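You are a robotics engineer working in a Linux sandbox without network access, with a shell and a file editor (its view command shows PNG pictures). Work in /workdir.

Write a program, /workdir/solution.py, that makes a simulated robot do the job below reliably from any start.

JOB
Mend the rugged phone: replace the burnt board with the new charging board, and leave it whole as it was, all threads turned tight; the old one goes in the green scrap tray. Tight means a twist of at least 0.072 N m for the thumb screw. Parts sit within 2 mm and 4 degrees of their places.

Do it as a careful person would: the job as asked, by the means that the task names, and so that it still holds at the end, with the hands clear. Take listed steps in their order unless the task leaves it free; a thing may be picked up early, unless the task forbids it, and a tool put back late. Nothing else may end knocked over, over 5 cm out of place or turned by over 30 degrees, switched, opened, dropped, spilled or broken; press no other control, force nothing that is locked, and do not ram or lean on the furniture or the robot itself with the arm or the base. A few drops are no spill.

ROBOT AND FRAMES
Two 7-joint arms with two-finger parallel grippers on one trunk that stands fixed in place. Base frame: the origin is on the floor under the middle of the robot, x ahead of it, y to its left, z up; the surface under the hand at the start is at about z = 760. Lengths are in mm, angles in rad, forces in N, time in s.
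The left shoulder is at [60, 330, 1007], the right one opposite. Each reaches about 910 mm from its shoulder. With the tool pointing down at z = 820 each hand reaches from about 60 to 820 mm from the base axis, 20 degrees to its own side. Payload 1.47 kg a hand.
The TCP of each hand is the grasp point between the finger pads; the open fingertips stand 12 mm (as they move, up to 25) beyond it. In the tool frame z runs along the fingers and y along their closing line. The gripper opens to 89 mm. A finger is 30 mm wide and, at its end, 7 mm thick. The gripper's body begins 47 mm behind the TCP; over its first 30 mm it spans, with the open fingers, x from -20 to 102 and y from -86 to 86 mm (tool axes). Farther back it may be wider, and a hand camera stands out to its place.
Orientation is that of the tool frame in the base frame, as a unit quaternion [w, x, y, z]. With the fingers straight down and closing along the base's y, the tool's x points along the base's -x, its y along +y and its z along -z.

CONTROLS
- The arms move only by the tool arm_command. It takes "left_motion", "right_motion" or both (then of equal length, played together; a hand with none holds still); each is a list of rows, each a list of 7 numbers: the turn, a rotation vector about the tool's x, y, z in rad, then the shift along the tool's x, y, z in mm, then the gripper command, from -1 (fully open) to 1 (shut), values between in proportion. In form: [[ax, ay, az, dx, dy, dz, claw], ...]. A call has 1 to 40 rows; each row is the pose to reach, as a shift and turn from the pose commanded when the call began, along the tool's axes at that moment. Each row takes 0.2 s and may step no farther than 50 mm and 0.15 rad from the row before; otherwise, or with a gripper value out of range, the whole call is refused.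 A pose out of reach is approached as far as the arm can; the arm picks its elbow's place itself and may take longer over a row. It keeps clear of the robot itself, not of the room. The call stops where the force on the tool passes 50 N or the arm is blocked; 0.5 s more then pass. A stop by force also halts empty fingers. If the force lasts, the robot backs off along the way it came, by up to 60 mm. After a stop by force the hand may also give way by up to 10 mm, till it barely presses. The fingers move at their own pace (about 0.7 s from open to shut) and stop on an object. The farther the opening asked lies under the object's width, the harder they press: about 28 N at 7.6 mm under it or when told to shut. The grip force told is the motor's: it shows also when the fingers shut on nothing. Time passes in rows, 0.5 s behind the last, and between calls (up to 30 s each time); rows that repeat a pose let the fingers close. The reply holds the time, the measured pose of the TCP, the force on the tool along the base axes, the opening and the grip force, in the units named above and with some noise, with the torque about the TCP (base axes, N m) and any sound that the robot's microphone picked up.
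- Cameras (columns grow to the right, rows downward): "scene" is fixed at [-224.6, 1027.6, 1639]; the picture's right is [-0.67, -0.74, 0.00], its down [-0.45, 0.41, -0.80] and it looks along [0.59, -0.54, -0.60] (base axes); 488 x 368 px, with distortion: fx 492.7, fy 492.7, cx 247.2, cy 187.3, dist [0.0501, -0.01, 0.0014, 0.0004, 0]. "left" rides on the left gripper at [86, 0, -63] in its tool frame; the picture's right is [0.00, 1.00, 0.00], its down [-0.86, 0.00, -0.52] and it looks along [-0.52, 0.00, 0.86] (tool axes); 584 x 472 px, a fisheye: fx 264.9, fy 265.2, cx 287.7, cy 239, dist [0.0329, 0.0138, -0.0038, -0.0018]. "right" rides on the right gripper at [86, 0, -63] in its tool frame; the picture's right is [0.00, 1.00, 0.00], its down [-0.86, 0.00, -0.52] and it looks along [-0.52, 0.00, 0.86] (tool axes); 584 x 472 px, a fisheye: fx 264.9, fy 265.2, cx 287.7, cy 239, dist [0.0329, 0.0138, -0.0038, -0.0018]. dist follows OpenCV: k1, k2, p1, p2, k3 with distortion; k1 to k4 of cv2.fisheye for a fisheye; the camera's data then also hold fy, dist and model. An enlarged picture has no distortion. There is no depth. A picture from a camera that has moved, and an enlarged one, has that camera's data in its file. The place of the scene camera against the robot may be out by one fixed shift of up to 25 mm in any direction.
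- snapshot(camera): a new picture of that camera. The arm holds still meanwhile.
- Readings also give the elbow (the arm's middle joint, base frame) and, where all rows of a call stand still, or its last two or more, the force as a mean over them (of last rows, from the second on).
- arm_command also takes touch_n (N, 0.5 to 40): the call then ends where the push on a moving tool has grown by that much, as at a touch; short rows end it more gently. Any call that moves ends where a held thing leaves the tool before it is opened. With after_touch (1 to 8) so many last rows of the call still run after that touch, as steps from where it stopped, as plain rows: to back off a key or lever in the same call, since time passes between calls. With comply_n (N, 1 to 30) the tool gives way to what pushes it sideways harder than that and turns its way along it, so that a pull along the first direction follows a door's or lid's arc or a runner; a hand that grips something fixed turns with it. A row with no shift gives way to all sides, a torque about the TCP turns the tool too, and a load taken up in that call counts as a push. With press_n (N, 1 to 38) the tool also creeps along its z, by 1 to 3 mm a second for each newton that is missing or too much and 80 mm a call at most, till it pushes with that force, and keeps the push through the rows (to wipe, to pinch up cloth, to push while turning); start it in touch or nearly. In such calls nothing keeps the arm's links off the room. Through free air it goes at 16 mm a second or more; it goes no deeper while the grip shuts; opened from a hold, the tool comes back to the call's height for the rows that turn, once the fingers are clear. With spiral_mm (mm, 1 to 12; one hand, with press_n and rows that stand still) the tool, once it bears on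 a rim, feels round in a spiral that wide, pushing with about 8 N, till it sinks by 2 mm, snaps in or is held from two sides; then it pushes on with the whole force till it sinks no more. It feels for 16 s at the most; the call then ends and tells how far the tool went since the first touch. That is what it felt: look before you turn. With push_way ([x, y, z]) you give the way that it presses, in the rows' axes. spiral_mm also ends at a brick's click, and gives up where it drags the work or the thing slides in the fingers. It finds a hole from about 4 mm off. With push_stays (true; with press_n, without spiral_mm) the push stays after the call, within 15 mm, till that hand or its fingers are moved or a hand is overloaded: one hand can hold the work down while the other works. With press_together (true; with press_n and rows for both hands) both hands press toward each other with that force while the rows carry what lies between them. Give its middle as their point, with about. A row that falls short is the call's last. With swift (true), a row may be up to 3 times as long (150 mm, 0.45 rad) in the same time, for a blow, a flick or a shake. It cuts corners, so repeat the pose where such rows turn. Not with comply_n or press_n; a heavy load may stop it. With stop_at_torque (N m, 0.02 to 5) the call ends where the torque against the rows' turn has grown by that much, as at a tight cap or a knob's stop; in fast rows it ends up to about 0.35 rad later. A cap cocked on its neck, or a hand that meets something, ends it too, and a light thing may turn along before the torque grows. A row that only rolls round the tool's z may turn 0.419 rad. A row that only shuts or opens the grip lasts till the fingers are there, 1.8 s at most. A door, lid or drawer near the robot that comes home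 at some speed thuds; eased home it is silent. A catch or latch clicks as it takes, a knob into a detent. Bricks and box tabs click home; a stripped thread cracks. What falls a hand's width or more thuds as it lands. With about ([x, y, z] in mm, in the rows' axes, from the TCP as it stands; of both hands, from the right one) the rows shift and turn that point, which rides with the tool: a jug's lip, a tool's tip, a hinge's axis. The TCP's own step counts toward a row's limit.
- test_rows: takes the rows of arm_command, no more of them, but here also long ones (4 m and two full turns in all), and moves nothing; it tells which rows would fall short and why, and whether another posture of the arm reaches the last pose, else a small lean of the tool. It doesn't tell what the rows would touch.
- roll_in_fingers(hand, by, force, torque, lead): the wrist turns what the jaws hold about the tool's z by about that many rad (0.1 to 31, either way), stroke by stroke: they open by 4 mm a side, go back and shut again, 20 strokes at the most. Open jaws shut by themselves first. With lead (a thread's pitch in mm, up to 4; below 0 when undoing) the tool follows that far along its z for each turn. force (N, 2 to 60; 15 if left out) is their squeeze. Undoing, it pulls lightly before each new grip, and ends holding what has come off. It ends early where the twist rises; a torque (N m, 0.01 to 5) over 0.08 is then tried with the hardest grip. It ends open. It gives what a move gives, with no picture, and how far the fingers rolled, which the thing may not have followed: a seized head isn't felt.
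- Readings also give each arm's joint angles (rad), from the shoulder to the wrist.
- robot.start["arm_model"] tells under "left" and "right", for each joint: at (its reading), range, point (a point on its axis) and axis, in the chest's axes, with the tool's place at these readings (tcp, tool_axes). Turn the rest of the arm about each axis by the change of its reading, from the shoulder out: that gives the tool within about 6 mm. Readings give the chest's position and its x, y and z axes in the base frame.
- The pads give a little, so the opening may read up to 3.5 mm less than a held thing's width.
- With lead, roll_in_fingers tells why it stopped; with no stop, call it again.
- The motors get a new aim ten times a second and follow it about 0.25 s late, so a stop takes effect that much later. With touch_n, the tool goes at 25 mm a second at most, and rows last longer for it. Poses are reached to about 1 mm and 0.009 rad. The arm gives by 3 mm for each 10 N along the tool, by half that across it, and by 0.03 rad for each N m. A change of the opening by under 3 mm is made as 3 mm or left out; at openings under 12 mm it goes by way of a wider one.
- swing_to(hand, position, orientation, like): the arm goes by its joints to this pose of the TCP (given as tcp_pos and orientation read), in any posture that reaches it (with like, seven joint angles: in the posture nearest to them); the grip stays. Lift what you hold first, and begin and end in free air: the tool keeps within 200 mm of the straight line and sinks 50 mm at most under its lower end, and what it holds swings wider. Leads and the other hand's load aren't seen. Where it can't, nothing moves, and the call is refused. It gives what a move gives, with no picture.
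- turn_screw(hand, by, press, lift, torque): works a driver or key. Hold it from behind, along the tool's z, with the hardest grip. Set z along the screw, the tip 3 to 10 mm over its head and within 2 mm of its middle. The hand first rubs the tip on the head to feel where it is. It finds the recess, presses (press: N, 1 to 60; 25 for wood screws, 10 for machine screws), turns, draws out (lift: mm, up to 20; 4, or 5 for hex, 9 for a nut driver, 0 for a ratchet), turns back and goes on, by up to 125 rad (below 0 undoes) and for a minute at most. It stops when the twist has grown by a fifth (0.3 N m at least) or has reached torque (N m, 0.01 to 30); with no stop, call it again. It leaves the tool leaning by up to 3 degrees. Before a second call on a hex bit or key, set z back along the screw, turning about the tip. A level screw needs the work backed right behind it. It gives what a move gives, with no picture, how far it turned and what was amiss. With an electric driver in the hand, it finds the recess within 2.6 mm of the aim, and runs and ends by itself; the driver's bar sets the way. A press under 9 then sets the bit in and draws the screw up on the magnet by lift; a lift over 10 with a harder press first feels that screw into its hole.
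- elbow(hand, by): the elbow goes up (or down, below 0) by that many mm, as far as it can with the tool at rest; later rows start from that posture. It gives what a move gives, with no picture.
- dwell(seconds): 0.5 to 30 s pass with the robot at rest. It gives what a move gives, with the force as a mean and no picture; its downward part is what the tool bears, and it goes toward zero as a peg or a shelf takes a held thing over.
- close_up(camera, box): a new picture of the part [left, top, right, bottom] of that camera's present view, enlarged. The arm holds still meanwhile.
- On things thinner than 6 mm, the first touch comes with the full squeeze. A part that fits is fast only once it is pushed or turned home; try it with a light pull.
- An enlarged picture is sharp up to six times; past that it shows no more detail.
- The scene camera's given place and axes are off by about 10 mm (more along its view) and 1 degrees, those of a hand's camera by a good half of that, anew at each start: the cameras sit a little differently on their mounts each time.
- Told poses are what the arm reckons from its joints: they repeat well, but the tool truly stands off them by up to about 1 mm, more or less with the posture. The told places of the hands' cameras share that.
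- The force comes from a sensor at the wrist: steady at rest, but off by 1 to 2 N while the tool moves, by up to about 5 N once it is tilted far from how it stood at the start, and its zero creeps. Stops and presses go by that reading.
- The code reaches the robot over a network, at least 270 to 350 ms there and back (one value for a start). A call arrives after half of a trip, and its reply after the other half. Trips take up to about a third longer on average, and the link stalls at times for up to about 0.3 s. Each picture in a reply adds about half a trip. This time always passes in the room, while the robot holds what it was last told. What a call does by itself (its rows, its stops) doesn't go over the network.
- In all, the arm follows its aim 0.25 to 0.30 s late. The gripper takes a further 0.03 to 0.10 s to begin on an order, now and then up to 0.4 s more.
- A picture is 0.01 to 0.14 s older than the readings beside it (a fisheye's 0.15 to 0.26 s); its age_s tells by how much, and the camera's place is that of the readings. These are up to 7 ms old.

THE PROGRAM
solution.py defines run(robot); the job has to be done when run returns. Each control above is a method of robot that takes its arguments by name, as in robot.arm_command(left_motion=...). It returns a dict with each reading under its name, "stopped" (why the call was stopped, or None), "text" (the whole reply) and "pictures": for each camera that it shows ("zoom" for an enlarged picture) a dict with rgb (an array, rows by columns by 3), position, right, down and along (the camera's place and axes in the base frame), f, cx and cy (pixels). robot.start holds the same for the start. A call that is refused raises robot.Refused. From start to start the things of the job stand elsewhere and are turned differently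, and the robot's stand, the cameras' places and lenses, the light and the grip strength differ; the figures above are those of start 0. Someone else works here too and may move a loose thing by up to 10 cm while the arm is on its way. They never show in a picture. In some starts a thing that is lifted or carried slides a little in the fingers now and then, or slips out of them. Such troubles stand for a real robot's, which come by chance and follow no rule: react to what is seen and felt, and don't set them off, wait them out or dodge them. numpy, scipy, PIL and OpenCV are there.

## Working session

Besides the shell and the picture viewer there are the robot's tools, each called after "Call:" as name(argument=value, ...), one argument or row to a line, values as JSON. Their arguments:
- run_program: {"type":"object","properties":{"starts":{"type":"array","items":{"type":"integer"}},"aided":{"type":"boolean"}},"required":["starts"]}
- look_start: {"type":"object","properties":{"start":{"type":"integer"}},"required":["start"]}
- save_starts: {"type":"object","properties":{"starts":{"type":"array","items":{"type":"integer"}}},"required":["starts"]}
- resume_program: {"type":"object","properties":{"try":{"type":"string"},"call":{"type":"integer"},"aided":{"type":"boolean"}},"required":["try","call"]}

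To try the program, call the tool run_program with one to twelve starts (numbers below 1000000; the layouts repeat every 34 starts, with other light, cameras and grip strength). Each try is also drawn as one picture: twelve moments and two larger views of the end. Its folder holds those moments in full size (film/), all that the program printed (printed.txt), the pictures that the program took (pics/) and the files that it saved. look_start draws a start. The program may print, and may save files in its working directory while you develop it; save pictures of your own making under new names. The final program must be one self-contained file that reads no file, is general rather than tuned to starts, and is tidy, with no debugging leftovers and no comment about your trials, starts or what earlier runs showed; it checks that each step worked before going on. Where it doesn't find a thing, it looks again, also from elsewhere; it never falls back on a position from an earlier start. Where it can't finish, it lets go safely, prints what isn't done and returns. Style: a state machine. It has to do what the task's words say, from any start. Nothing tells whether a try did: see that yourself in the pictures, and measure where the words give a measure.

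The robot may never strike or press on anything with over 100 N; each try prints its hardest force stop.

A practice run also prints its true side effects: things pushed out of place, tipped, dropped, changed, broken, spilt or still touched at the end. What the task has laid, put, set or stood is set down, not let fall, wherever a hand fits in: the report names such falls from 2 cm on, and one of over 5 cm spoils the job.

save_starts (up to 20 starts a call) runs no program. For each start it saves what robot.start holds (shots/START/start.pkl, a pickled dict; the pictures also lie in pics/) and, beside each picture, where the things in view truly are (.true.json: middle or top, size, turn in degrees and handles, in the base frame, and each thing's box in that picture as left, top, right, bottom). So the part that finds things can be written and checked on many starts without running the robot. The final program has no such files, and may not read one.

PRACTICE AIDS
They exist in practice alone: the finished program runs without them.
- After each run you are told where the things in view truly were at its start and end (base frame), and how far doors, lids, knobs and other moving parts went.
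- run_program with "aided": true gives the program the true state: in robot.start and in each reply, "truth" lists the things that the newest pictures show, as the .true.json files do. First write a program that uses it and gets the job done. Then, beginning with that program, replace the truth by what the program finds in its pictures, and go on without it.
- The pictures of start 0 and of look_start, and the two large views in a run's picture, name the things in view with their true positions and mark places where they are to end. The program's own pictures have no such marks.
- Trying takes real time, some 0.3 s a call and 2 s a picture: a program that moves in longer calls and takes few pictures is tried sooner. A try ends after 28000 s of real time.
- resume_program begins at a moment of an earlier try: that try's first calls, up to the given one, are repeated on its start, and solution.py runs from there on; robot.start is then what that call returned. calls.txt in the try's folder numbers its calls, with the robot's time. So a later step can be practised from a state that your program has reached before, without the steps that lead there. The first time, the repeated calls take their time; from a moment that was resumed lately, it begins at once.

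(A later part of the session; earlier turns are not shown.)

```bash
cd /workdir; sed -n 400,760p src/60_job.py; cat src/90_run.py
```

```text
        implied = part.pose @ part.seat.inv()
        if abs(implied.p[2] - PHONE_TOP) < 3 and implied.tilt < 0.05:
            self.phone.pose = implied.at_height(PHONE_TOP).level_frame()

    def put_in(self, part):
        if not self.phone_measured:
            self.measure_phone()
        self.locate(self.right, part)
        self.take(self.right, part)
        self.phone_measured = False
        self.insert(part)
        if part is not self.shell:
            self.measure_phone()
        self.locate(self.right, part)
        error = (self.phone.pose @ part.seat).inv() @ part.pose
        if np.linalg.norm(error.p[:2]) > 1.4 or abs(error.p[2]) > 1.0 or error.angle * max(part.size) > 1.5:
            raise Setback(f"the {part.name} does not sit in its place")

    def insert(self, part):
        """Lowers the held part into its place, feeling round for the opening if it lands on a rim."""
        hand, seat = self.right, self.phone.pose @ part.seat
        self.carry(hand, seat)
        for _ in range(3):
            self.remeasure_hold(hand)
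            high = self.lower_onto(seat)
            if high > part.leeway:
                high -= hand.feel_round(3, 4)
            if -3 < high < part.leeway:
                return self.release(hand, seat)
            hand.rise(part.entry + 6 - min(high, part.entry), pace=3)
        hand.rise(20, pace=4)
        raise Setback(f"the {part.name} does not go in")

    def lower_onto(self, seat):
        """Lowers the held part till it touches; tells how far over its seat it then is."""
        hand = self.right
        target = seat @ hand.hold.inv()
        rim = target.moved(hand.load.entry * UP)
        if not hand.move(rim.moved(5.5 * UP), rim.moved(3 * UP), pace=2.5, touch_n=5):
            hand.move(target.moved(-4 * UP), pace=1.2, touch_n=4)
        hand.check_load()
        return hand.pose.p[2] - target.p[2]

    def board_grip(self):
        """The grip whose lean lets the right hand reach the board's place in the phone."""
        usual, other = BOARD_END_GRIPS
        return usual if self.right_reaches(self.phone.pose @ self.new_board.seat, usual, 17) else other

    def measure_closed_phone(self):
        self.locate(self.right, self.shell)
        self.follow_phone(self.shell)

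    def measure_phone(self):
        """Measures the open phone by its main board and its two brass posts."""
        hand, phone = self.right, self.phone
        hand.opening = max(hand.opening, 55)
        for back in (0, 120, 220):
            if back:
                hand.go(self.over_phone(back))
                phone.pose = self.hunt(hand, phone, back) or phone.pose
                phone.pose = phone.pose.at_height(PHONE_TOP).level_frame()
            hand.travel(self.over_phone(0), CLEAR - 10)
            views = [hand.close_up(phone.pose((x, 0, -5)), radius) for x, radius in ((-64, 32), (77, 14))]
            pose, agreement = fit(views, PHONE_PATTERN, phone.pose, LEVEL, (3, 2, 1.2, 0.6))
            if agreement > 0.7:
                phone.pose, self.phone_measured = pose, True
                return
        raise Setback("the phone is not in sight")

    def over_phone(self, extra):
        return self.within_reach(self.right, self.phone.pose @ Pose((20, 0, 68 + extra), pointing_down(0)))

    # ------------------------------------------------------------ the scrap tray

    def in_tray(self, board):
        corners = (self.tray.inv() @ board.pose)(raised(rectangle(-12, 12, -24, 24), 0))
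        return (np.abs(corners[:, :2]) < TRAY_ROOM + 7).all() and corners[:, 2].max() < -5

    def carry_to_tray(self, hand):
        """Carries the held board over the tray, which is measured afresh there; gives the pose to lay it down."""
        target = self.place_in_tray(hand)
        for _ in range(3):
            self.carry_to(hand, target)
            self.remeasure_hold(hand)
            self.look_at_tray(hand)
            before, target = target, self.place_in_tray(hand)
            if np.linalg.norm(target.p - before.p) < 30:
                self.carry_to(hand, target)
                return target
        raise Setback("the scrap tray does not stay in its place")

    def look_at_tray(self, hand):
        for higher, reach in ((0, 30), (70, 130), (110, 200)):
            if higher:
                hand.go(self.within_reach(hand, hand.aim.moved(higher * UP)), pace=30)
            tray = find_tray(hand.snapshot(), self.tray.p, reach)
            if tray:
                self.tray = tray
                return
        raise Setback("the scrap tray is not in sight")

    def place_in_tray(self, hand):
        """A tool pose that lays the held board on the tray's floor with the fingers clear of the walls."""
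        half = hand.width / 2
        fingers = np.array([(x, side * (half + out), tip_length(hand.width) - up)
                            for x in (-15, 15) for side in (-1, 1) for out, up in ((11, 0), (15, 24))])
        board = hand.hold(raised(rectangle(-12, 12, -24, 24), -6))
        options = []
        for lean in np.radians(np.arange(0, 41, 4)):
            for yaw in np.radians(np.arange(90, 271, 10)):
                axes = pointing_down(yaw, lean)
                points = np.vstack([fingers, board]) @ axes.T @ self.tray.R
                low, high = points.min(0), points.max(0)
                spare = TRAY_ROOM - (high - low)[:2] / 2
                inward = (hand.shoulder - self.tray.p) @ self.tray.R
                middle = np.clip(inward[:2], -1, 1) * np.maximum(spare - 14, 0) - (low + high)[:2] / 2
                target = Pose(self.tray((*middle, TRAY_FLOOR - TRAY_RIM - low[2])), axes)
                if spare.min() > 5 and hand.reaches(target.moved(45 * UP), 10):
                    askew = abs(wrap(yaw - np.pi - hand.bearing(target.p)))
                    options.append(((target @ hand.hold).tilt + 0.15 * askew - 0.02 * min(spare.min(), 14), target))
        if not options:
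            self.scrapper = self.left if hand is self.right else self.right
            raise Setback(f"the scrap tray is beyond the {hand.side} hand's reach")
        return min(options, key=lambda option: option[0])[1]

    # ------------------------------------------------------------ seeing

    def sight_shell(self, hand, guess, sightings):
        """Adds a view of the shell, if it is there. To a camera that is not calibrated it may seem higher or lower."""
        view = hand.close_up(guess.p, 95)
        for higher in (0, 10, -10):
            pose = self.shell.match(view, guess.moved(higher * UP), 30, EITHER_WAY)
            if pose and abs(pose.p[2] - PHONE_TOP) < 35 and pose.tilt < 0.08:
                sightings.append((view, pose))
                return True
        return False

    def hunt(self, hand, part, reach, around=None):
        """Looks round a point, or the place where a part was last seen, from where the hand is."""
        x, y, z = part.pose.p if around is None else around
        frame = Pose((x, y, z if part is self.phone else TABLE + part.height + 8))
        others = [other.pose.p for other in self.parts if other is not part and other.pose]
        for guess in part.guesses(hand.close_up(frame.p, reach + part.radius), frame, reach):
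            if part.size[0] < 20 and any(np.linalg.norm(guess.p - other) < 15 for other in others):
                continue
            pose = part.recognise(hand.close_up(guess.p, part.radius + 12), guess)
            if pose:
                return pose
        return None

    def locate(self, hand, part):
        """Takes the hand over a part and measures it. If it is gone, searches from farther and farther off."""
        for back in (0, 110, 210, None):
            if back is None:
                part.pose = self.search_bench(hand, part)
            elif back:
                hand.go(self.backed_off(hand, part, back))
                pose = self.hunt(hand, part, back + 20)
                if not pose:
                    continue
                part.pose = pose
            hand.opening = self.grasp_of(hand, part)[1].opening
            hand.travel(self.backed_off(hand, part, 0), CLEAR - 15)
            view = hand.close_up(part.pose.p, part.radius + 8)
            pose = part.measure(view, part.pose, 8) or self.hunt(hand, part, 45)
            if pose:
                part.pose = pose
                return
        raise Setback(f"the {part.name} is not in sight")

    def search_bench(self, hand, part):
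        """Searches for a part with the right hand's camera from each outlook over the bench."""
        self.left.retire()
        for x, y, z in sorted(OUTLOOKS, key=lambda outlook: abs(outlook[1] - part.pose.p[1])):
            self.right.travel(self.right.looking_from(np.array((x, y, z)), FROM_ABOVE), CLEAR)
            for ahead in (-70, 130):
                pose = self.hunt(self.right, part, 170, (x + ahead, y + (120 if y > 0 else 0), PHONE_TOP))
                if pose:
                    if hand is self.left:
                        self.right.retire()
                    return pose
        raise Setback(f"the {part.name} is nowhere in sight")

    # ------------------------------------------------------------ handling

    def grasp_of(self, hand, part):
        """The tool's pose for taking a part where it lies, and the grip."""
        lying = part.settled()
        if hand is self.right:
            return lying @ part.grip.pose, part.grip
        half_turn = Pose(R=rot("z", np.pi if (lying.p - hand.shoulder) @ lying.R[:, 1] < 0 else 0))
        for lean in np.radians(np.arange(27.5, 50, 2.5)):
            grip = board_side_grip(lean, (0, -9, -9, 9)[part.snags % 4])
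            grasp = lying @ half_turn @ grip.pose
            if hand.reaches(grasp, 12) and hand.reaches(grasp.moved(55 * UP), 12):
                break
        return grasp, grip

    def backed_off(self, hand, part, extra):
        """A pose over a part's grasp from which the camera sees it."""
        return self.within_reach(hand, self.grasp_of(hand, part)[0].moved(52 * UP).nudged([0, 0, -extra, 0, 0, 0]))

    def within_reach(self, hand, pose):
        for _ in range(40):
            if hand.reaches(pose):
                break
            pose = pose.moved(0.01 * (hand.shoulder - pose.p) * (1, 1, 0))
        return pose

    def right_reaches(self, pose, grip, spare=25):
        return self.right.reaches((pose @ grip.pose).moved(60 * UP), spare)

    def take(self, hand, part):
        """Takes a part that was just measured and lifts it a little."""
        grasp, grip = self.grasp_of(hand, part)
        hand.go(grasp.moved(36 * UP))
        if not hand.move(grasp.moved(5 * UP), pace=8, touch_n=6):
            hand.sink(5, touch=4, pace=1.5)
        if hand.pose.p[2] > grasp.p[2] + 2.5:
            hand.rise(40)
            part.snags += 1
            if part.snags % 2 == 0:
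                self.drag_clear(hand, part)
            raise Setback(f"the fingers met something beside the {part.name}")
        hand.grip(grip.width - 12)
        if abs(hand.width - grip.width) > 2.5:
            hand.grip(grip.opening)
            hand.rise(40)
            raise Setback(f"the fingers missed the {part.name}")
        hold = hand.pose.inv() @ part.settled()
        hand.load, hand.held_by, hand.hold = part, grip, Pose(hold.p * (1, 0, 1), hold.R)
        part.snags = 0
        hand.rise(12, pace=3)

    def drag_clear(self, hand, part):
        """Slides a hemmed-in part off the thing next to it with the shut fingertips."""
        if part in self.screws or np.linalg.norm(part.pose.p - self.phone.pose(part.seat.p)) < 4:
            return
        thing, size = min(self.known_things(part), key=lambda known: gaps(*known, part.pose.p).max())
        axis = np.argmax(gaps(thing, size, part.pose.p))
        way = thing.R[:, axis] * np.sign(thing.inv()(part.pose.p)[axis])
        if thing is self.spare_tray and gaps(thing, size, part.pose.p).max() < 0:
            way = -thing.R[:, 1] * np.sign(thing.R[0, 1])
        elif thing is self.tray and gaps(thing, size, part.pose.p).max() < 0:
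            way = -way
        shift = 22 * rot("z", (0, 0, np.pi / 2, -np.pi / 2)[part.snags // 2 % 4]) @ (way * (1, 1, 0))
        axes = self.grasp_of(hand, part)[0].R
        tip = axes @ (-15 * (axes[2, 0] > 0.1), 0, tip_length(0))
        hand.opening = 0.0
        hand.go(Pose(part.pose.p - tip + 22 * UP, axes))
        if hand.sink(28, touch=3, pace=2):
            hand.drag(shift)
            part.pose = part.pose.moved(shift)
        hand.rise(40)

    def known_things(self, but=None):
        things = [(part.pose, part.room) for part in (self.phone, *self.parts) if part.pose and part is not but]
        return things + [(pose, size) for pose, size in ((self.tray, TRAY_SIZE), (self.spare_tray, (75, 50))) if pose]

    def carry(self, hand, goal):
        self.carry_to(hand, goal @ hand.hold.inv())

    def carry_to(self, hand, target):
        """Carries the held part low over the bench till the tool stands above a target."""
        part = hand.load
        ceiling = PHONE_TOP + (22 if hand is self.left or part in self.screws else 8)
        if self.bench.crosses_clutter(hand.pose.p, target.p, part.radius + 25, self.known_things()):
            ceiling = PHONE_TOP + 45
        height = ceiling + part.height - (target.R @ hand.hold.p)[2]
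        hand.travel(target.at_height(height), height, pace=30)

    def remeasure_hold(self, hand):
        """Looks at how the part now sits in the fingers."""
        view = hand.close_up(hand.pose(hand.hold.p), hand.load.radius + 10)
        pose = hand.load.measure(view, hand.pose @ hand.hold, 10, HELD)
        if pose:
            hand.hold = hand.pose.inv() @ pose

    def best_berth(self, hand, part, tool, hold):
        """The best place, as (merit, pose), where a part that is held like this can be set down and taken again."""
        others = [other for other in self.parts if other is not part and other.berth]
        taken, options = self.known_things(part) + [(other.berth, other.room) for other in others], []
        places, home = self.bench.points, self.phone.pose(part.seat.p)
        cost = 0.7 * sum(np.linalg.norm(places - end, axis=2) for end in (tool.p, home))
        cost += 0.9 * np.abs(places[..., 0] - self.bench.front - part.from_edge) + 2 * self.bench.clutter_from(home)
        for other in others:
            if self.parts.index(other) < self.parts.index(part):
                cost += peril(part, home, places, other, other.berth.p)
            else:
                cost += peril(other, self.phone.pose(other.seat.p), other.berth.p, part, places)
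        for yaw in np.radians(np.arange(-180, 180, 22.5)):
            free, merit = self.bench.spots(part.room + 6, yaw, taken)
            goals = Pose(places[free], rot("z", yaw)) @ part.rest
            tools = (goals @ hold.inv(), goals @ part.grip.pose)
            usable = hand.reaches(tools[0].moved(60 * UP), 12) & self.right_reaches(goals, part.grip)
            usable &= hand.turns_to(tools[0]) & self.right.turns_to(tools[1]) & (goals.p[:, 1] < self.tray.p[1])
            merit = (merit - cost)[free] - 40 * np.linalg.norm(tools[0].R - tool.R)
            if usable.any():
                best = np.argmax(np.where(usable, merit, -np.inf))
                options.append((merit[best], Pose(goals.p[best], goals.R)))
        if not options:
            raise Setback(f"there is no place for the {part.name}")
        return max(options, key=lambda option: option[0])

    def plan_berths(self):
        """Reserves a place for each part that comes out, giving first choice to the largest or to the last ones."""
        self.old_board.berth, plans = self.tray, []
        for order in ((self.shell, *self.screws, self.speaker, self.battery),
                      (self.speaker, self.battery, *self.screws, self.shell)):
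            total = 0
            for part in order:
                part.berth = None
            for part in order:
                grasp = self.phone.pose @ part.seat @ part.grip.pose
                merit, part.berth = self.best_berth(self.right, part, grasp, part.grip.pose.inv())
                total += merit
            plans.append((total, {part: part.berth for part in order}))
        for part, berth in max(plans, key=lambda plan: plan[0])[1].items():
            part.berth = berth

    def park(self, hand):
        goal = hand.load.berth = self.best_berth(hand, hand.load, hand.pose, hand.hold)[1]
        try:
            self.carry(hand, goal)
            self.remeasure_hold(hand)
            self.set_down(hand, goal @ hand.hold.inv(), goal)
        except Setback:
            if hand.load:
                self.bench.rule_out(goal.p)
            raise

    def set_down(self, hand, target, goal=None):
        """Lowers the held part onto the surface at a tool pose and lets go."""
        leeway = 4.5 + self.bench.refusals
        touched = hand.move(target.moved(8 * UP), pace=8, touch_n=4)
        hand.check_load()
        if not (touched or hand.sink(16, touch=3, pace=1.5)) or hand.pose.p[2] > target.p[2] + leeway:
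            hand.rise(40)
            raise Setback(f"there is no level footing for the {hand.load.name}")
        self.release(hand, goal or hand.pose @ hand.hold)

    def let_down(self, hand):
        """Lowers the held part onto whatever is under it and lets go."""
        if not hand.sink(hand.pose.p[2] - TABLE, touch=4, pace=4):
            raise Setback(f"there is nothing under the {hand.load.name}")
        self.release(hand, hand.pose @ hand.hold)

    def release(self, hand, place):
        hand.load.pose, hand.load = place, None
        hand.grip(hand.held_by.opening)
        hand.rise(52, pace=15)
def run(robot):
    Repair(robot).run()
```

```bash
cd /workdir; cat xs2.py; cat vlib.py; cat pv.py; cat mont.py; for r in runs/032_*; do echo $r; grep -c LABEL $r/log.txt; grep -h "LABEL\|SCREW" $r/log.txt | cut -c1-200 | head -30; done
```

```text
# collects labelled pictures of screws in all stances
import json
def truths(spy):
    rep = spy._r.snapshot(camera='right'); spy.n += 1
    t = rep['truth']; return [x for x in (t['things'] if isinstance(t, dict) else t) if x['name'] == 'thumb screw']
def experiment(job, spy):
    hand = job.right; screw = job.screws[0]
    job.step(State.SURVEY); job.step(State.CALIBRATE); job.left.retire()
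    _pk.dump(_dump(job), open('state_%03d_FETCH_BOARD.pkl' % spy.n, 'wb'))
    job.spare_tray = job.new_board.pose @ Pose((36, 0, 0))
    rng = np.random.default_rng(int(job.phone.pose.p[0] * 100))
    job.unscrew(screw); job.park(hand)
    def look():
        hand.opening = screw.grip.opening
        for back in (0, 0, 110):
            for _ in range(50):
                off = Pose.level(*(screw.pose.p + np.append(rng.uniform(-1, 1, 2) * (8 if not back else 60), 0)), rng.uniform(-np.pi, np.pi))
                tool = (off @ screw.grip.pose).moved((52 + back) * UP)
                if hand.turns_to(tool) and hand.reaches(tool): break
            hand.travel(tool, CLEAR - 15)
            hand.close_up(off.p, 25 if not back else 137)
            log('LABEL', json.dumps(dict(n=spy.n, tilt=screw.stance.tilt, p=screw.pose.p.tolist(), yaw=screw.pose.yaw, back=back, around=off.p.tolist())))
        t = min(truths(spy), key=lambda x: np.linalg.norm(np.array(x['centre'][:2]) - screw.pose.p[:2]))
        expect = screw.pose((8 * np.sin(screw.stance.tilt), 0, -8 * np.cos(screw.stance.tilt)))
        log('   SCREW', json.dumps(t), expect)
        if abs(np.radians(t['tilt']) - screw.stance.tilt) > .2:
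            screw.assume(min((STANDING, LEANING, LYING, HEAD_DOWN), key=lambda s: abs(np.radians(t['tilt']) - s.tilt)))
            expect = screw.pose((8 * np.sin(screw.stance.tilt), 0, 0))
            screw.pose = screw.pose.at_height(TABLE + screw.stance.height)
        screw.pose = screw.pose.moved((np.array(t['centre']) - expect) * (1, 1, 0))
    def take(grip=None):
        screw.grip = grip or screw.stance.grip
        hand.opening = screw.grip.opening
        hand.travel(job.backed_off(hand, screw, 0), CLEAR - 15); job.take(hand, screw); screw.grip = screw.stance.grip
    def shift(where):
        back = not hand.turns_to(screw.pose @ screw.grip.pose)
        take(screw.grip._replace(pose=Pose((4, 0, screw.grip.pose.p[2]), pointing_down(np.pi))) if back else None)
        free, merit = job.bench.spots((26, 26), 0, job.known_things(screw)); P = job.bench.points
        free &= (merit > -110) & (P[..., 0] > job.bench.front + 60) & (P[..., 1] < job.tray.p[1] + 30) & (P[..., 1] > -600)
        if where == 'red': free &= P[..., 1] > job.tray.p[1] - 130
        for _ in range(500):
            p = P[free][rng.integers(free.sum())] if where != 'shell' else job.phone.pose((rng.uniform(40, 55), rng.uniform(-20, 20), 0.7))
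            goal = Pose.level(*(p + screw.stance.height * UP), rng.uniform(-np.pi, np.pi))
            tool = goal @ hand.hold.inv()
            if hand.turns_to(tool) and hand.reaches(tool.moved(60 * UP), 20): break
        job.carry(hand, goal); job.set_down(hand, tool, goal); look()
    def lean(grip, angle, stance, yaw):
        take(grip)
        x, y, _ = job.bench.edge_spot(screw.pose.p, job.known_things(screw))
        tilt = screw.stance.tilt
        body = hand.hold @ Pose(R=rot('y', -tilt))
        axes = pointing_down(np.pi, angle)
        goal = Pose.level(x, y, TABLE + stance.height, yaw)
        target = Pose(goal.p - axes @ body.p, axes)
        job.carry_to(hand, Pose(target.p, pointing_down(np.pi))); upright = hand.aim
        hand.go(target.moved(35 * UP), pace=10); job.set_down(hand, target, goal); screw.assume(stance)
        hand.go(upright.at_height(CLEAR), pace=15); hand.retire(); look()
    look(); shift('red')
    lean(level_grip(-9, 7.8, HEAD, 27), np.pi / 2, LYING, 0)
    for where in ('any', 'red', 'red', 'shell', 'any'): shift(where)
    while not hand.turns_to(screw.pose @ screw.grip.pose): shift('any')
    lean(level_grip(-6, 6.2, HEAD, 27), np.pi / 2 - LEANING.tilt, LEANING, np.pi)
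    for where in ('red', 'any'): shift(where)
    back = lambda: screw.grip._replace(pose=Pose((16, 0, screw.grip.pose.p[2]), pointing_down(np.pi)))
    if screw.stance is LEANING:
        while not hand.turns_to(screw.pose @ screw.grip.pose): shift('any')
        job.turn_up(screw) if take() is None and job.set_down(hand, screw.pose @ hand.hold.inv(), screw.pose) is None else 0
        look(); lean(level_grip(-9, 7.8, HEAD, 27), np.pi / 2, LYING, 0)
    while not hand.turns_to(screw.pose @ back().pose): shift('any')
    lean(back(), np.pi / 2, HEAD_DOWN, np.pi)
    for where in ('red', 'any', 'red'): shift(where)
    hand.retire()
import numpy as np, cv2, pickle, glob, sys, time
from scipy.spatial.transform import Rotation
from scipy.optimize import least_squares
from scipy import ndimage
from mont import mont
for f in sorted(glob.glob('/workdir/src/[0-8]*.py')): exec(compile(open(f).read(),f,'exec'))
def load(f): return pickle.load(open(f,'rb'))['pic']
def grid(plan,every=10):
    im=np.ascontiguousarray(np.clip(plan.rgb,0,255).astype(np.uint8)[...,::-1]); ov=im.copy()
    hx,hy=plan.middle*plan.step
    for x in range(-int(hx//every)*every,int(hx)+1,every):
        c=int(round(x/plan.step+plan.middle[0])); cv2.line(ov,(c,0),(c,im.shape[0]),(255,255,0),1); cv2.putText(im,str(x),(c+2,12),0,.4,(0,255,255),1)
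    for y in range(-int(hy//every)*every,int(hy)+1,every):
        c=int(round(y/plan.step+plan.middle[1])); cv2.line(ov,(0,c),(im.shape[1],c),(255,255,0),1); cv2.putText(im,str(y),(2,c-2),0,.4,(0,255,255),1)
    return cv2.addWeighted(im,.7,ov,.3,0)
np.set_printoptions(precision=2,suppress=True,linewidth=160)
def Rq(q): return Rotation.from_quat([q[1],q[2],q[3],q[0]]).as_matrix()
NOM=Pose((86,0,-63),np.column_stack([[0,1,0],[-.8549,0,-.5188],[-.5188,0,.8549]]))
def lv(f,h=None,mount=None,w=88.8):
    v=View(load(f),mount,None,w); v.tool=v.told@NOM.inv(); return v
def ps(p): return '%s yaw %.2f tilt %.2f'%(p.p,np.degrees(p.yaw),np.degrees(p.tilt))
def six(m): return '%s %s'%(m.p,np.degrees(Rotation.from_matrix(m.R).as_rotvec()))
def overlay(v,pat,pose):
    im=np.ascontiguousarray(np.clip(v.rgb,0,255).astype(np.uint8)[...,::-1])
    e=Edges(v,pat,pose,0.6); ok=np.zeros(len(pat.points),bool); ok[np.where(e.used)[0]]=np.abs(e.misses(pose))<np.maximum(.3,.8/e.scale)
    for p,vis,o in zip(v.project(pose(pat.points)),e.visible,ok):
        cv2.circle(im,(int(p[0]),int(p[1])),1,(0,255,0) if o else (0,0,255) if vis else (255,128,0),-1)
    return im
import re
def mounts(run):
    d=pickle.load(open(sorted(glob.glob(f'runs/{run}/state_*.pkl'))[-1],'rb'))
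    return {h:(Pose(*d[h]['mount'][1:]),Pose(*d[h]['eye'][1:])) for h in('left','right')}
def shots(run):
    """yields (n,state,view,fits,width,grip)"""
    M=mounts(run); L=open(f'runs/{run}/log.txt').read().split('\n'); state=''; w={}; out=[]
    for l in L:
        if l.startswith('STATE'): state=l.split()[1]
        m=re.match(r'\s+#(\d+) t(\d+) (\w) .* w([\d.]+)/(\d+)',l)
        if m: w[m[3]]=(float(m[4]),int(m[5]))
        m=re.match(r'\s+#(\d+) (close_up|snapshot)',l)
        if m: out.append([int(m[1]),state,dict(w),[]])
        m=re.match(r'\s+fit \[(.*?)\] yaw (\S+) tilt (\S+) (\S+)',l)
        if m and out: out[-1][3].append((Pose.level(*map(float,m[1].split()),np.radians(float(m[2]))),float(m[3]),float(m[4])))
    for n,state,w,fits in out:
        def mk(n=n,w=w):
            d=pickle.load(open(f'runs/{run}/p{n:03d}.pkl','rb')); h=d['hand']
            v=View(d['pic'],M[h][0],None,w.get(h[0],(88,0))[0]); v.tool=v.told@M[h][1].inv(); v.hand=h; return v
        yield n,state,mk,fits,w.get('r',(88,0))
"""pv.py RUN n n n ... -> montage of the program's pictures in v/a.png"""
import sys,pickle,cv2,numpy as np
ims=[]
for a in sys.argv[1:]:
    if '_' in a: run=a; continue
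    im=np.ascontiguousarray(np.asarray(pickle.load(open('runs/%s/p%03d.pkl'%(run,int(a)),'rb'))['pic']['rgb'])[...,::-1])
    im=cv2.resize(im,(int(im.shape[1]*430/im.shape[0]),430),interpolation=cv2.INTER_AREA); cv2.putText(im,a,(4,16),0,.6,(0,255,255),2); ims.append(im)
rows=[np.hstack(ims[i:i+3]) for i in range(0,len(ims),3)]; W=max(r.shape[1] for r in rows)
cv2.imwrite('v/a.png',np.vstack([np.pad(r,((0,0),(0,W-r.shape[1]),(0,0))) for r in rows]))
import sys,cv2,numpy as np
def mont(files,out,cols=3,scale=1.0):
    ims=[cv2.imread(f) if isinstance(f,str) else f for f in files]
    h=max(i.shape[0] for i in ims); w=max(i.shape[1] for i in ims)
    rows=(len(ims)+cols-1)//cols
    M=np.zeros((rows*h,cols*w,3),np.uint8)
    for k,i in enumerate(ims):
        r,c=divmod(k,cols); M[r*h:r*h+i.shape[0],c*w:c*w+i.shape[1]]=i
    if scale!=1: M=cv2.resize(M,None,fx=scale,fy=scale,interpolation=cv2.INTER_AREA if scale<1 else cv2.INTER_CUBIC)
    cv2.imwrite(out,M)
if __name__=='__main__':
    mont(sys.argv[4:],sys.argv[1],int(sys.argv[2]),float(sys.argv[3]))
runs/032_start107
18
LABEL {"n": 67, "tilt": 0.0, "p": [676.5740048695596, -62.0, 776.0], "yaw": -0.39269908169872414, "back": 0, "around": [669.3776995630178, -56.509025882251095, 776.0]}
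LABEL {"n": 70, "tilt": 0.0, "p": [676.5740048695596, -62.0, 776.0], "yaw": -0.39269908169872414, "back": 0, "around": [669.8310042604057, -55.81304776338228, 776.0]}
LABEL {"n": 74, "tilt": 0.0, "p": [676.5740048695596, -62.0, 776.0], "yaw": -0.39269908169872414, "back": 110, "around": [633.8646138043835, -100.93338978458837, 776.0]}
   SCREW {"name": "thumb screw", "centre": [677.0, -62.0, 768.0], "size": [14.0, 14.0, 16.0], "yaw": 118.0, "tilt": 0, "foot_top_z": [760.0, 776.0]} [676.57 -62.   768.  ]
LABEL {"n": 90, "tilt": 0.0, "p": [636.5740048695596, 50.0, 776.0], "yaw": -2.698085426472984, "back": 0, "around": [630.5208680999905, 45.933329078843876, 776.0]}
LABEL {"n": 93, "tilt": 0.0, "p": [636.5740048695596, 50.0, 776.0], "yaw": -2.698085426472984, "back": 0, "around": [634.2028285717954, 56.9458240356154, 776.0]}
LABEL {"n": 96, "tilt": 0.0, "p": [636.5740048695596, 50.0, 776.0], "yaw": -2.698085426472984, "back": 110, "around": [604.8919978558213, -0.09458448593620972, 776.0]}
   SCREW {"name": "thumb screw", "centre": [638.0, 51.0, 768.0], "size": [14.0, 14.0, 16.0], "yaw": -13.0, "tilt": 0, "foot_top_z": [760.0, 776.0]} [636.57  50.   768.  ]
LABEL {"n": 116, "tilt": 1.5707963267948966, "p": [512.5740048695596, -302.0, 767.0], "yaw": 0.0, "back": 0, "around": [517.3311009088501, -299.781125399939, 767.0]}
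LABEL {"n": 119, "tilt": 1.5707963267948966, "p": [512.5740048695596, -302.0, 767.0], "yaw": 0.0, "back": 0, "around": [506.71097172250217, -300.37564219101387, 767.0]}
LABEL {"n": 122, "tilt": 1.5707963267948966, "p": [512.5740048695596, -302.0, 767.0], "yaw": 0.0, "back": 110, "around": [479.4555419169866, -272.304525833968, 767.0]}
   SCREW {"name": "thumb screw", "centre": [523.0, -300.0, 767.0], "size": [14.0, 14.0, 16.0], "yaw": -90.0, "tilt": 90, "foot_top_z": [757.0, 777.0]} [ 520.57 -302.    767.  ]
LABEL {"n": 137, "tilt": 1.5707963267948966, "p": [616.5740048695596, -258.0, 767.0], "yaw": 2.2518699556293127, "back": 0, "around": [620.7168108680648, -265.56108956999384, 767.0]}
LABEL {"n": 140, "tilt": 1.5707963267948966, "p": [616.5740048695596, -258.0, 767.0], "yaw": 2.2518699556293127, "back": 0, "around": [617.367928671815, -251.09260976795164, 767.0]}
LABEL {"n": 143, "tilt": 1.5707963267948966, "p": [616.5740048695596, -258.0, 767.0], "yaw": 2.2518699556293127, "back": 110, "around": [587.6939248548423, -236.5592096071562, 767.0]}
   SCREW {"name": "thumb screw", "centre": [612.0, -252.0, 767.0], "size": [14.0, 14.0, 16.0], "yaw": 39.0, "tilt": 90, "foot_top_z": [757.0, 777.0]} [ 611.54 -251.78  767.  ]
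LABEL {"n": 158, "tilt": 1.5707963267948966, "p": [632.5740048695596, 58.0, 767.0], "yaw": -1.9959316837955787, "back": 0, "around": [633.300952154828, 60.89741337541872, 767.0]}
LABEL {"n": 161, "tilt": 1.5707963267948966, "p": [632.5740048695596, 58.0, 767.0], "yaw": -1.9959316837955787, "back": 0, "around": [632.838471776751, 57.235763349258455, 767.0]}
LABEL {"n": 164, "tilt": 1.5707963267948966, "p": [632.5740048695596, 58.0, 767.0], "yaw": -1.9959316837955787, "back": 110, "around": [574.737154518604, 77.91439859404363, 767.0]}
   SCREW {"name": "thumb screw", "centre": [628.0, 51.0, 767.0], "size": [14.0, 14.0, 16.0], "yaw": 155.0, "tilt": 90, "foot_top_z": [757.0, 777.0]} [629.27  50.71 767.  ]
LABEL {"n": 180, "tilt": 1.5707963267948966, "p": [648.5740048695596, 38.0, 767.0], "yaw": 1.4424178276657305, "back": 0, "around": [647.7054976837371, 39.69931801204313, 767.0]}
LABEL {"n": 183, "tilt": 1.5707963267948966, "p": [648.5740048695596, 38.0, 767.0], "yaw": 1.4424178276657305, "back": 0, "around": [654.9012911501951, 41.7247072829615, 767.0]}
LABEL {"n": 186, "tilt": 1.5707963267948966, "p": [648.5740048695596, 38.0, 767.0], "yaw": 1.4424178276657305, "back": 110, "around": [614.1514091054166, 31.60879878969873, 767.0]}
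   SCREW {"name": "thumb screw", "centre": [650.0, 46.0, 767.0], "size": [14.0, 14.0, 16.0], "yaw": -8.0, "tilt": 90, "foot_top_z": [757.0, 777.0]} [649.6   45.93 767.  ]
runs/032_start109
21
LABEL {"n": 69, "tilt": 0.0, "p": [684.9219148951124, -34.0, 776.0], "yaw": -0.39269908169872414, "back": 0, "around": [683.3701981028772, -35.03210725456333, 776.0]}
LABEL {"n": 72, "tilt": 0.0, "p": [684.9219148951124, -34.0, 776.0], "yaw": -0.39269908169872414, "back": 0, "around": [689.6204532734083, -33.967141627282174, 776.0]}
LABEL {"n": 75, "tilt": 0.0, "p": [684.9219148951124, -34.0, 776.0], "yaw": -0.39269908169872414, "back": 110, "around": [650.1506352911683, -42.64595256076102, 776.0]}
   SCREW {"name": "thumb screw", "centre": [686.0, -35.0, 768.0], "size": [14.0, 14.0, 16.0], "yaw": 120.0, "tilt": 0, "foot_top_z": [760.0, 776.0]} [684.92 -34.   768.  ]
LABEL {"n": 90, "tilt": 0.0, "p": [664.9219148951124, -22.0, 776.0], "yaw": -1.509490662128536, "back": 0, "around": [666.8713259678038, -22.46213886569946, 776.0]}
LABEL {"n": 93, "tilt": 0.0, "p": [664.9219148951124, -22.0, 776.0], "yaw": -1.509490662128536, "back": 0, "around": [667.7440075248212, -20.978778724156314, 776.0]}
LABEL {"n": 97, "tilt": 0.0, "p": [664.9219148951124, -22.0, 776.0], "yaw": -1.509490662128536, "back": 110, "around": [656.9615691889383, -64.59843792819794, 776.0]}
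   SCREW {"name": "thumb screw", "centre": [665.0, -22.0, 768.0], "size": [14.0, 14.0, 16.0], "yaw": 58.0, "tilt": 0, "foot_top_z": [760.0, 776.0]} [664.92 -22.   768.  ]
LABEL {"n": 116, "tilt": 1.5707963267948966, "p": [608.9219148951124, -382.0, 767.0], "yaw": 0.0, "back": 0, "around": [616.6971462948159, -386.1772858842638, 767.0]}
LABEL {"n": 119, "tilt": 1.5707963267948966, "p": [608.9219148951124, -382.0, 767.0], "yaw": 0.0, "back": 0, "around": [606.7396108323755, -382.3776521964661, 767.0]}
LABEL {"n": 122, "tilt": 1.5707963267948966, "p": [608.9219148951124, -382.0, 767.0], "yaw": 0.0, "back": 110, "around": [659.7677915705026, -380.0740210737294, 767.0]}
   SCREW {"name": "thumb screw", "centre": [615.0, -382.0, 767.0], "size": [14.0, 14.0, 16.0], "yaw": -90.0, "tilt": 90, "foot_top_z": [757.0, 777.0]} [ 616.92 -382.    767.  ]
LABEL {"n": 137, "tilt": 1.5707963267948966, "p": [664.9219148951124, -366.0, 767.0], "yaw": -0.4213204526276382, "back": 0, "around": [672.3870089197206, -363.3196032910805, 767.0]}
LABEL {"n": 140, "tilt": 1.5707963267948966, "p": [664.9219148951124, -366.0, 767.0], "yaw": -0.4213204526276382, "back": 0, "around": [658.5685931109899, -372.88680226578504, 767.0]}
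LABEL {"n": 144, "tilt": 1.5707963267948966, "p": [664.9219148951124, -366.0, 767.0], "yaw": -0.4213204526276382, "back": 110, "around": [625.515196315329, -422.7007706357328, 767.0]}
   SCREW {"name": "thumb screw", "centre": [673.0, -370.0, 767.0], "size": [14.0, 14.0, 16.0], "yaw": -114.0, "tilt": 90, "foot_top_z": [757.0, 777.0]} [ 672.22 -369.27  767.  ]
LABEL {"n": 159, "tilt": 1.5707963267948966, "p": [672.9219148951124, -38.0, 767.0], "yaw": 1.7459417145856593, "back": 0, "around": [671.9081328863434, -39.71382166075122, 767.0]}
LABEL {"n": 162, "tilt": 1.5707963267948966, "p": [672.9219148951124, -38.0, 767.0], "yaw": 1.7459417145856593, "back": 0, "around": [670.5327665633093, -43.011192183838354, 767.0]}
LABEL {"n": 165, "tilt": 1.5707963267948966, "p": [672.9219148951124, -38.0, 767.0], "yaw": 1.7459417145856593, "back": 110, "around": [619.6024983040095, -62.075586620963534, 767.0]}
   SCREW {"name": "thumb screw", "centre": [672.0, -31.0, 767.0], "size": [14.0, 14.0, 16.0], "yaw": 11.0, "tilt": 90, "foot_top_z": [757.0, 777.0]} [671.53 -30.12 767.  ]
LABEL {"n": 181, "tilt": 1.5707963267948966, "p": [676.9219148951124, -18.0, 767.0], "yaw": -0.8368155845930532, "back": 0, "around": [676.1119977380398, -16.91324603042053, 767.0]}
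LABEL {"n": 184, "tilt": 1.5707963267948966, "p": [676.9219148951124, -18.0, 767.0], "yaw": -0.8368155845930532, "back": 0, "around": [679.3258942332174, -12.278022592223166, 767.0]}
LABEL {"n": 187, "tilt": 1.5707963267948966, "p": [676.9219148951124, -18.0, 767.0], "yaw": -0.8368155845930532, "back": 110, "around": [651.1083025294524, -71.85792752174495, 767.0]}
   SCREW {"name": "thumb screw", "centre": [682.0, -25.0, 767.0], "size": [14.0, 14.0, 16.0], "yaw": -138.0, "tilt": 90, "foot_top_z": [757.0, 777.0]} [682.28 -23.94 767.  ]
LABEL {"n": 204, "tilt": 1.5707963267948966, "p": [642.8127943455281, -248.75096702370752, 802.7], "yaw": 1.030049609536288, "back": 0, "around": [641.1912501396646, -246.16351878036028, 802.7]}
LABEL {"n": 207, "tilt": 1.5707963267948966, "p": [642.8127943455281, -248.75096702370752, 802.7], "yaw": 1.030049609536288, "back": 0, "around": [636.2095122678946, -243.92248941371062, 802.7]}
LABEL {"n": 210, "tilt": 1.5707963267948966, "p": [642.8127943455281, -248.75096702370752, 802.7], "yaw": 1.030049609536288, "back": 110, "around": [661.2611959273268, -219.30629846680566, 802.7]}
   SCREW {"name": "thumb screw", "centre": [647.0, -243.0, 803.0], "size": [14.0, 14.0, 16.0], "yaw": -30.0, "tilt": 90, "foot_top_z": [793.0, 813.0]} [ 646.93 -241.89  802.7 ]
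runs/032_start112
18
LABEL {"n": 68, "tilt": 0.0, "p": [640.6318502792066, 26.0, 776.0], "yaw": -1.5707963267948963, "back": 0, "around": [634.3471553027717, 33.4537668358101, 776.0]}
LABEL {"n": 72, "tilt": 0.0, "p": [640.6318502792066, 26.0, 776.0], "yaw": -1.5707963267948963, "back": 0, "around": [646.0857150882498, 31.76827247893462, 776.0]}
LABEL {"n": 75, "tilt": 0.0, "p": [640.6318502792066, 26.0, 776.0], "yaw": -1.5707963267948963, "back": 110, "around": [637.3118216828104, 20.306859084439147, 776.0]}
   SCREW {"name": "thumb screw", "centre": [641.0, 26.0, 768.0], "size": [14.0, 14.0, 16.0], "yaw": 19.0, "tilt": 0, "foot_top_z": [760.0, 776.0]} [640.63  26.   768.  ]
LABEL {"n": 90, "tilt": 0.0, "p": [640.6318502792066, 46.0, 776.0], "yaw": -0.6509516408483197, "back": 0, "around": [642.6562107030697, 45.56031468670116, 776.0]}
LABEL {"n": 93, "tilt": 0.0, "p": [640.6318502792066, 46.0, 776.0], "yaw": -0.6509516408483197, "back": 0, "around": [641.1994416129212, 51.587995378521015, 776.0]}
LABEL {"n": 96, "tilt": 0.0, "p": [640.6318502792066, 46.0, 776.0], "yaw": -0.6509516408483197, "back": 110, "around": [622.4541819815892, 13.70626987132615, 776.0]}
   SCREW {"name": "thumb screw", "centre": [641.0, 45.0, 768.0], "size": [14.0, 14.0, 16.0], "yaw": 72.0, "tilt": 0, "foot_top_z": [760.0, 776.0]} [640.63  46.   768.  ]
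LABEL {"n": 116, "tilt": 1.5707963267948966, "p": [508.63185027920656, -402.0, 767.0], "yaw": 0.0, "back": 0, "around": [502.77939792217427, -405.7279954155143, 767.0]}
LABEL {"n": 119, "tilt": 1.5707963267948966, "p": [508.63185027920656, -402.0, 767.0], "yaw": 0.0, "back": 0, "around": [511.35492509883755, -405.429614028943, 767.0]}
LABEL {"n": 122, "tilt": 1.5707963267948966, "p": [508.63185027920656, -402.0, 767.0], "yaw": 0.0, "back": 110, "around": [474.8363709775031, -344.4376421295034, 767.0]}
   SCREW {"name": "thumb screw", "centre": [517.0, -403.0, 767.0], "size": [14.0, 14.0, 16.0], "yaw": -89.0, "tilt": 90, "foot_top_z": [759.0, 776.0]} [ 516.63 -402.    767.  ]
LABEL {"n": 137, "tilt": 1.5707963267948966, "p": [572.6318502792066, -374.0, 767.0], "yaw": -0.7492828543471955, "back": 0, "around": [580.4797182343211, -368.91557748354813, 767.0]}
LABEL {"n": 140, "tilt": 1.5707963267948966, "p": [572.6318502792066, -374.0, 767.0], "yaw": -0.7492828543471955, "back": 0, "around": [571.042254992696, -366.2435322468172, 767.0]}
LABEL {"n": 144, "tilt": 1.5707963267948966, "p": [572.6318502792066, -374.0, 767.0], "yaw": -0.7492828543471955, "back": 110, "around": [609.7430928812918, -427.7732804153176, 767.0]}
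   SCREW {"name": "thumb screw", "centre": [579.0, -380.0, 767.0], "size": [14.0, 14.0, 16.0], "yaw": -133.0, "tilt": 90, "foot_top_z": [759.0, 776.0]} [ 578.49 -379.45  767.  ]
LABEL {"n": 159, "tilt": 1.5707963267948966, "p": [628.6318502792066, 34.0, 767.0], "yaw": 0.9118358776746494, "back": 0, "around": [634.1746822965493, 35.371935845211816, 767.0]}
LABEL {"n": 162, "tilt": 1.5707963267948966, "p": [628.6318502792066, 34.0, 767.0], "yaw": 0.9118358776746494, "back": 0, "around": [625.0175637210646, 32.74232770316573, 767.0]}
LABEL {"n": 166, "tilt": 1.5707963267948966, "p": [628.6318502792066, 34.0, 767.0], "yaw": 0.9118358776746494, "back": 110, "around": [628.5438263790122, 5.058791666767718, 767.0]}
   SCREW {"name": "thumb screw", "centre": [634.0, 39.0, 767.0], "size": [14.0, 14.0, 16.0], "yaw": -38.0, "tilt": 90, "foot_top_z": [759.0, 776.0]} [633.53  40.33 767.  ]
LABEL {"n": 181, "tilt": 1.5707963267948966, "p": [628.6318502792066, 38.0, 767.0], "yaw": -1.447277522669343, "back": 0, "around": [622.5680122630761, 44.54573456087387, 767.0]}
LABEL {"n": 184, "tilt": 1.5707963267948966, "p": [628.6318502792066, 38.0, 767.0], "yaw": -1.447277522669343, "back": 0, "around": [624.357772110622, 40.20051041672397, 767.0]}
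LABEL {"n": 187, "tilt": 1.5707963267948966, "p": [628.6318502792066, 38.0, 767.0], "yaw": -1.447277522669343, "back": 110, "around": [617.2122865790228, 3.4508647849784992, 767.0]}
   SCREW {"name": "thumb screw", "centre": [630.0, 29.0, 767.0], "size": [14.0, 14.0, 16.0], "yaw": -173.0, "tilt": 90, "foot_top_z": [759.0, 776.0]} [629.62  30.06 767.  ]
runs/032_start118
3
LABEL {"n": 69, "tilt": 0.0, "p": [579.3101069744192, -218.0, 776.0], "yaw": -0.7853981633974484, "back": 0, "around": [586.0024511128325, -222.58604653535568, 776.0]}
LABEL {"n": 72, "tilt": 0.0, "p": [579.3101069744192, -218.0, 776.0], "yaw": -0.7853981633974484, "back": 0, "around": [585.5402799203777, -224.67368083924393, 776.0]}
LABEL {"n": 75, "tilt": 0.0, "p": [579.3101069744192, -218.0, 776.0], "yaw": -0.7853981633974484, "back": 110, "around": [535.3615160890595, -218.5903664552019, 776.0]}
   SCREW {"name": "thumb screw", "centre": [579.0, -219.0, 768.0], "size": [14.0, 14.0, 16.0], "yaw": 140.0, "tilt": 0, "foot_top_z": [760.0, 776.0]} [ 579.31 -218.    768.  ]
```

```bash
cd /workdir; cat dev.py; cat xchaos.py; cat xs1.py; ls runs | tail -20
```

```text
# ================================================================ DEV HARNESS (not part of the final program)
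import pickle as _pk, time as _time, traceback as _tb
_LOG = open('log.txt', 'a', buffering=1)
np.set_printoptions(precision=2, suppress=True, linewidth=220)
def log(*a): print(*a, file=_LOG)
def ps(p): return 'None' if p is None else '%s yaw %.2f tilt %.2f' % (p.p, np.degrees(p.yaw), np.degrees(p.tilt))
def six(m): return '%s %s' % (m.p, np.degrees(Rotation.from_matrix(m.R).as_rotvec()))
class Spy:
    def __init__(s, robot):
        s._r = robot; s.start = robot.start; s.Refused = robot.Refused; s.n = N0; s.truth = {}
    def __getattr__(s, name):
        def call(**kw):
            try: rep = getattr(s._r, name)(**kw)
            except s._r.Refused as e:
                log('  REFUSED', name, e); raise
            s.n += 1
            if s.n > N0 + 1200: raise RuntimeError('too many calls')
            h = kw.get('hand') or kw.get('camera') or ('left' if 'left_motion' in kw else 'right')
            if 'pictures' in rep and rep['pictures'] and name in ('snapshot', 'close_up'):
                pic = list(rep['pictures'].values())[0]
                _pk.dump({'pic': pic, 'hand': h}, open('p%03d.pkl' % s.n, 'wb'))
                log('  #%d %s %s' % (s.n, name, kw.get('box', '')))
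            else:
                rows = kw.get(h + '_motion'); opt = {k: v for k, v in kw.items() if not k.endswith('_motion')}
                ex = {k: v for k, v in rep.items() if not k.startswith(('left', 'right', 'chest', 'head')) and k not in ('pictures', 'truth', 'text', 'time_s', 'stopped')}
                log('  #%d t%.0f %s %s%s %s -> %s F%s Mz %.2f w%.1f/%.0f j7 %.2f %s %s' % (s.n, rep['time_s'], h[0], name if not rows else '%dr' % len(rows), np.array(rows[-1]) if rows else '', opt or '',
                    rep[h + '_tcp_pos'], rep.get(h + '_mean force', rep[h + '_ft_force']), rep[h + '_moment'][2], rep[h + '_width'], rep[h + '_finger_force'], rep[h + '_joint angles'][6], (rep['stopped'] or '')[:150].replace('the force on the tool changed by as much as', 'F'), ex or ''))
                odd = [l for l in rep['text'].split('\n') if not l.startswith(('left', 'right', 'chest', 'head', 'time_s', 'stopped in row', 'truth'))]
                if odd: log('      TEXT', ' | '.join(odd)[:400])
                if rows and len(rows) > 5 and np.linalg.norm(rows[-1][3:6]) > 90 or odd: log('      JOINTS', rep[h + '_joint angles'], rep[h + '_elbow'])
            t = rep.get('truth')
            if t:
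                for x in (t['things'] if isinstance(t, dict) else t):
                    if 'centre' in x and any(k in x['name'] for k in ('board', 'speaker', 'battery', 'shell', 'screw', 'phone', 'tray')):
                        key = x['name'] + (str(int(x['centre'][1] // 60)) if 'screw' in x['name'] else '')
                        val = (x['centre'], x.get('yaw'), x.get('tilt'))
                        if s.truth.get(key) != val: s.truth[key] = val; log('      TRUE', x['name'], *val)
            return rep
        return call
def _plain(o):
    if isinstance(o, Pose): return ('POSE', o.p.tolist(), o.R.tolist())
    if isinstance(o, np.ndarray): return ('ARR', o.tolist(), str(o.dtype))
    if isinstance(o, Part): return ('PART', o.name)
    if isinstance(o, (list, tuple)): return ('SEQ', [_plain(x) for x in o])
    if isinstance(o, (np.floating, np.integer)): return o.item()
    return o
def _dump(job):
    d = {}
    for k, v in vars(job).items():
        if k == 'scrapper': continue
        if isinstance(v, Hand): d[k] = {a: _plain(getattr(v, a)) for a in ('mount', 'eye', 'opening', 'load', 'hold', 'pose', 'width', 'wrist', 'twisted', 'aim', 'readings', 'force', 'at_rest')}; d[k]['lens'] = {a: _plain(b) for a, b in v.lens.items() if a != 'rgb'}
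        elif isinstance(v, Part): d[k] = {a: _plain(getattr(v, a)) for a in ('pose', 'berth') if hasattr(v, a)}
        elif k == 'screws': d['SCREWS'] = [{a: _plain(b) for a, b in vars(x).items() if a in ('pose', 'berth', 'fast', 'tight', 'undone', 'lies')} for x in v]
        elif isinstance(v, Bench): d[k] = {a: _plain(b) for a, b in vars(v).items()}
        elif k in ('tray', 'spare_tray', 'free', 'tight', 'phone_measured'): d[k] = _plain(v)
        elif k == 'undone': d[k] = ('RAW', {a: float(b) for a, b in v.items()})
    return d
def _load(job, d):
    parts = {p.name: p for p in job.parts}
    def back(o):
        if isinstance(o, tuple):
            return {'RAW': lambda: o[1], 'POSE': lambda: Pose(o[1], o[2]), 'ARR': lambda: np.array(o[1], o[2]), 'PART': lambda: parts[o[1]], 'SEQ': lambda: [back(x) for x in o[1]]}[o[0]]()
        return o
    for k, v in d.items():
        if k == 'SCREWS':
            for x, y in zip(job.screws, v):
                for a, b in y.items(): setattr(x, a, back(b))
            continue
        if k == 'bench': job.bench = Bench.__new__(Bench)
            for a, b in v.items():
                if a == 'lens': b = {x: back(y) for x, y in b.items()}; b['rgb'] = np.zeros((472, 584, 3), np.uint8); setattr(getattr(job, k), a, b)
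                else: setattr(getattr(job, k), a, back(b))
        else: setattr(job, k, back(v))
def _fix(job):
    if job.phone.pose: job.old_board.grip = job.new_board.grip = job.board_grip()
    for h in (job.left, job.right):
        if h.load: h.held_by = h.load.grip if h is job.right else board_side_grip(.5)
def _trace(cls, name, show):
    f = getattr(cls, name)
    def g(*a, **k):
        r = f(*a, **k); log('   ', name, show(r, *a, **k)); return r
    setattr(cls, name, g)
_fit = fit
def fit(views, pattern, pose, *a, **k):
    r = _fit(views, pattern, pose, *a, **k); log('      fit', ps(r[0]), '%.2f' % r[1]); return r
_sd = search_discs
def search_discs(*a, **k):
    r = _sd(*a, **k); log('      discs', ' '.join('%.2f %s' % (l, p.p) for l, p in r)); return r
_sm = solve_mount
def solve_mount(*a):
    r = _sm(*a); log('    mount', six(r[0]), 'pose', ps(r[1]), '%.2f' % r[2]); return r
_print = print
def run(robot):
    spy = Spy(robot)
    if SAVED:
        import zlib, base64
        d = _pk.loads(zlib.decompress(base64.b64decode(SAVED)))
        st = dict(robot.start); st['pictures'] = {}
        for h in ('left', 'right'):
            st['pictures'][h] = dict(rgb=np.zeros((472, 584, 3), np.uint8), position=[0, 0, 0], right=[1, 0, 0], down=[0, 1, 0], along=[0, 0, 1])
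            for k, v in (('_orientation', [0, 0, 1, 0]), ('_tcp_pos', [0, 0, 0]), ('_width', 0), ('_ft_force', [0, 0, 0]), ('_moment', [0, 0, 0]), ('_joint angles', [0] * 7)): st.setdefault(h + k, v)
        spy.start = st
    job = Repair(spy)
    if SAVED: _load(job, d); _fix(job)
    step = job.step
    def traced(state):
        log('STATE', state.name, 'after call', spy.n)
        _pk.dump(_dump(job), open('state_%03d_%s.pkl' % (spy.n, state.name), 'wb'))
        if state.name == STOP: return State.DONE
        try: return step(state)
        except Exception as e:
            log('SETBACK', type(e).__name__, e)
            if not isinstance(e, Setback): log(_tb.format_exc())
            raise
    job.step = traced
    if 'experiment' in globals(): return experiment(job, spy)
    job.run(*([State[FIRST]] if FIRST else []))

# forced drops for practising recovery
CHAOS_P, CHAOS_MAX, CHAOS_SCREWS = 0.4, 5, False
_rng = None; _drops = [0]
_carry_to = Repair.carry_to
def _chaos_carry(self, hand, target):
    global _rng
    if _rng is None: _rng = np.random.default_rng(int(abs(self.phone.pose.p[0] * 1000)) % 100000)
    part = hand.load
    far = np.linalg.norm(target.p[:2] - hand.pose.p[:2]) > 40
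    if not far or _drops[0] >= CHAOS_MAX or (part in self.screws) != CHAOS_SCREWS or _rng.random() > CHAOS_P: return _carry_to(self, hand, target)
    send = hand.send
    def cut(steps, **options):
        hand.send = send
        k = int(len(steps) * _rng.random() ** 1.5) + 1
        claw = float(np.clip(1 - 2 * hand.opening / OPEN, -1, 1)); loose = float(1 - 2 * (hand.held_by.width + 4) / OPEN)
        rows = [[*map(float, s), claw if i < k else loose] for i, s in enumerate(list(steps[:k + 2]) + [steps[min(k + 1, len(steps) - 1)]] * 2)]
        _drops[0] += 1
        log('CHAOS drop', part.name, 'row', k, 'of', len(steps))
        hand.read(hand.robot.arm_command(**{hand.side + '_motion': rows}))
        send([np.zeros(6)])
        return 'the held thing left the tool'
    hand.send = cut
    try: return _carry_to(self, hand, target)
    finally: hand.send = send
Repair.carry_to = _chaos_carry
# screw manoeuvres with the true state; collects labelled pictures
import json
def truths(spy, hand):
    rep = spy._r.snapshot(camera='right'); spy.n += 1
    t = rep['truth']; return [x for x in (t['things'] if isinstance(t, dict) else t) if x['name'] == 'thumb screw']
def experiment(job, spy):
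    hand = job.right; screw = job.screws[0]; rng = np.random.default_rng(int(job.phone.pose.p[0] * 100))
    def true_one(near):
        ts = truths(spy, hand); t = min(ts, key=lambda x: np.linalg.norm(np.array(x['centre'][:2]) - near[:2])); log('   SCREW', t); return t
    def look(label=True):
        hand.opening = screw.grip.opening
        hand.travel(job.backed_off(hand, screw, 0), CLEAR - 15)
        t = true_one(screw.pose.p)
        hand.close_up(screw.pose.p, 22)
        log('LABEL', json.dumps(dict(n=spy.n, tilt=screw.stance.tilt, p=screw.pose.p.tolist(), yaw=screw.pose.yaw, true=t)))
        return t
    job.locate(hand, screw)
    hand.go(job.grasp_of(hand, screw)[0].moved(36 * UP)); hand.weigh(); hand.weigh()
    t = true_one(screw.pose.p)
    if t['tilt'] > 170:
        screw.assume(HEAD_DOWN); screw.pose = Pose.level(*t['centre'][:2], TABLE, np.pi)
    look()
    for k in range(2):
        job.turn_up(screw)
        look()
    hand.retire()
029_start117
029_start118
030_start119
030_start120
030_start121
030_start122
030_start123
030_start124
030_start125
030_start126
030_start127
030_start128
030_start129
030_start130
031_start126
032_start107
032_start109
032_start112
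032_start118
tmp
```

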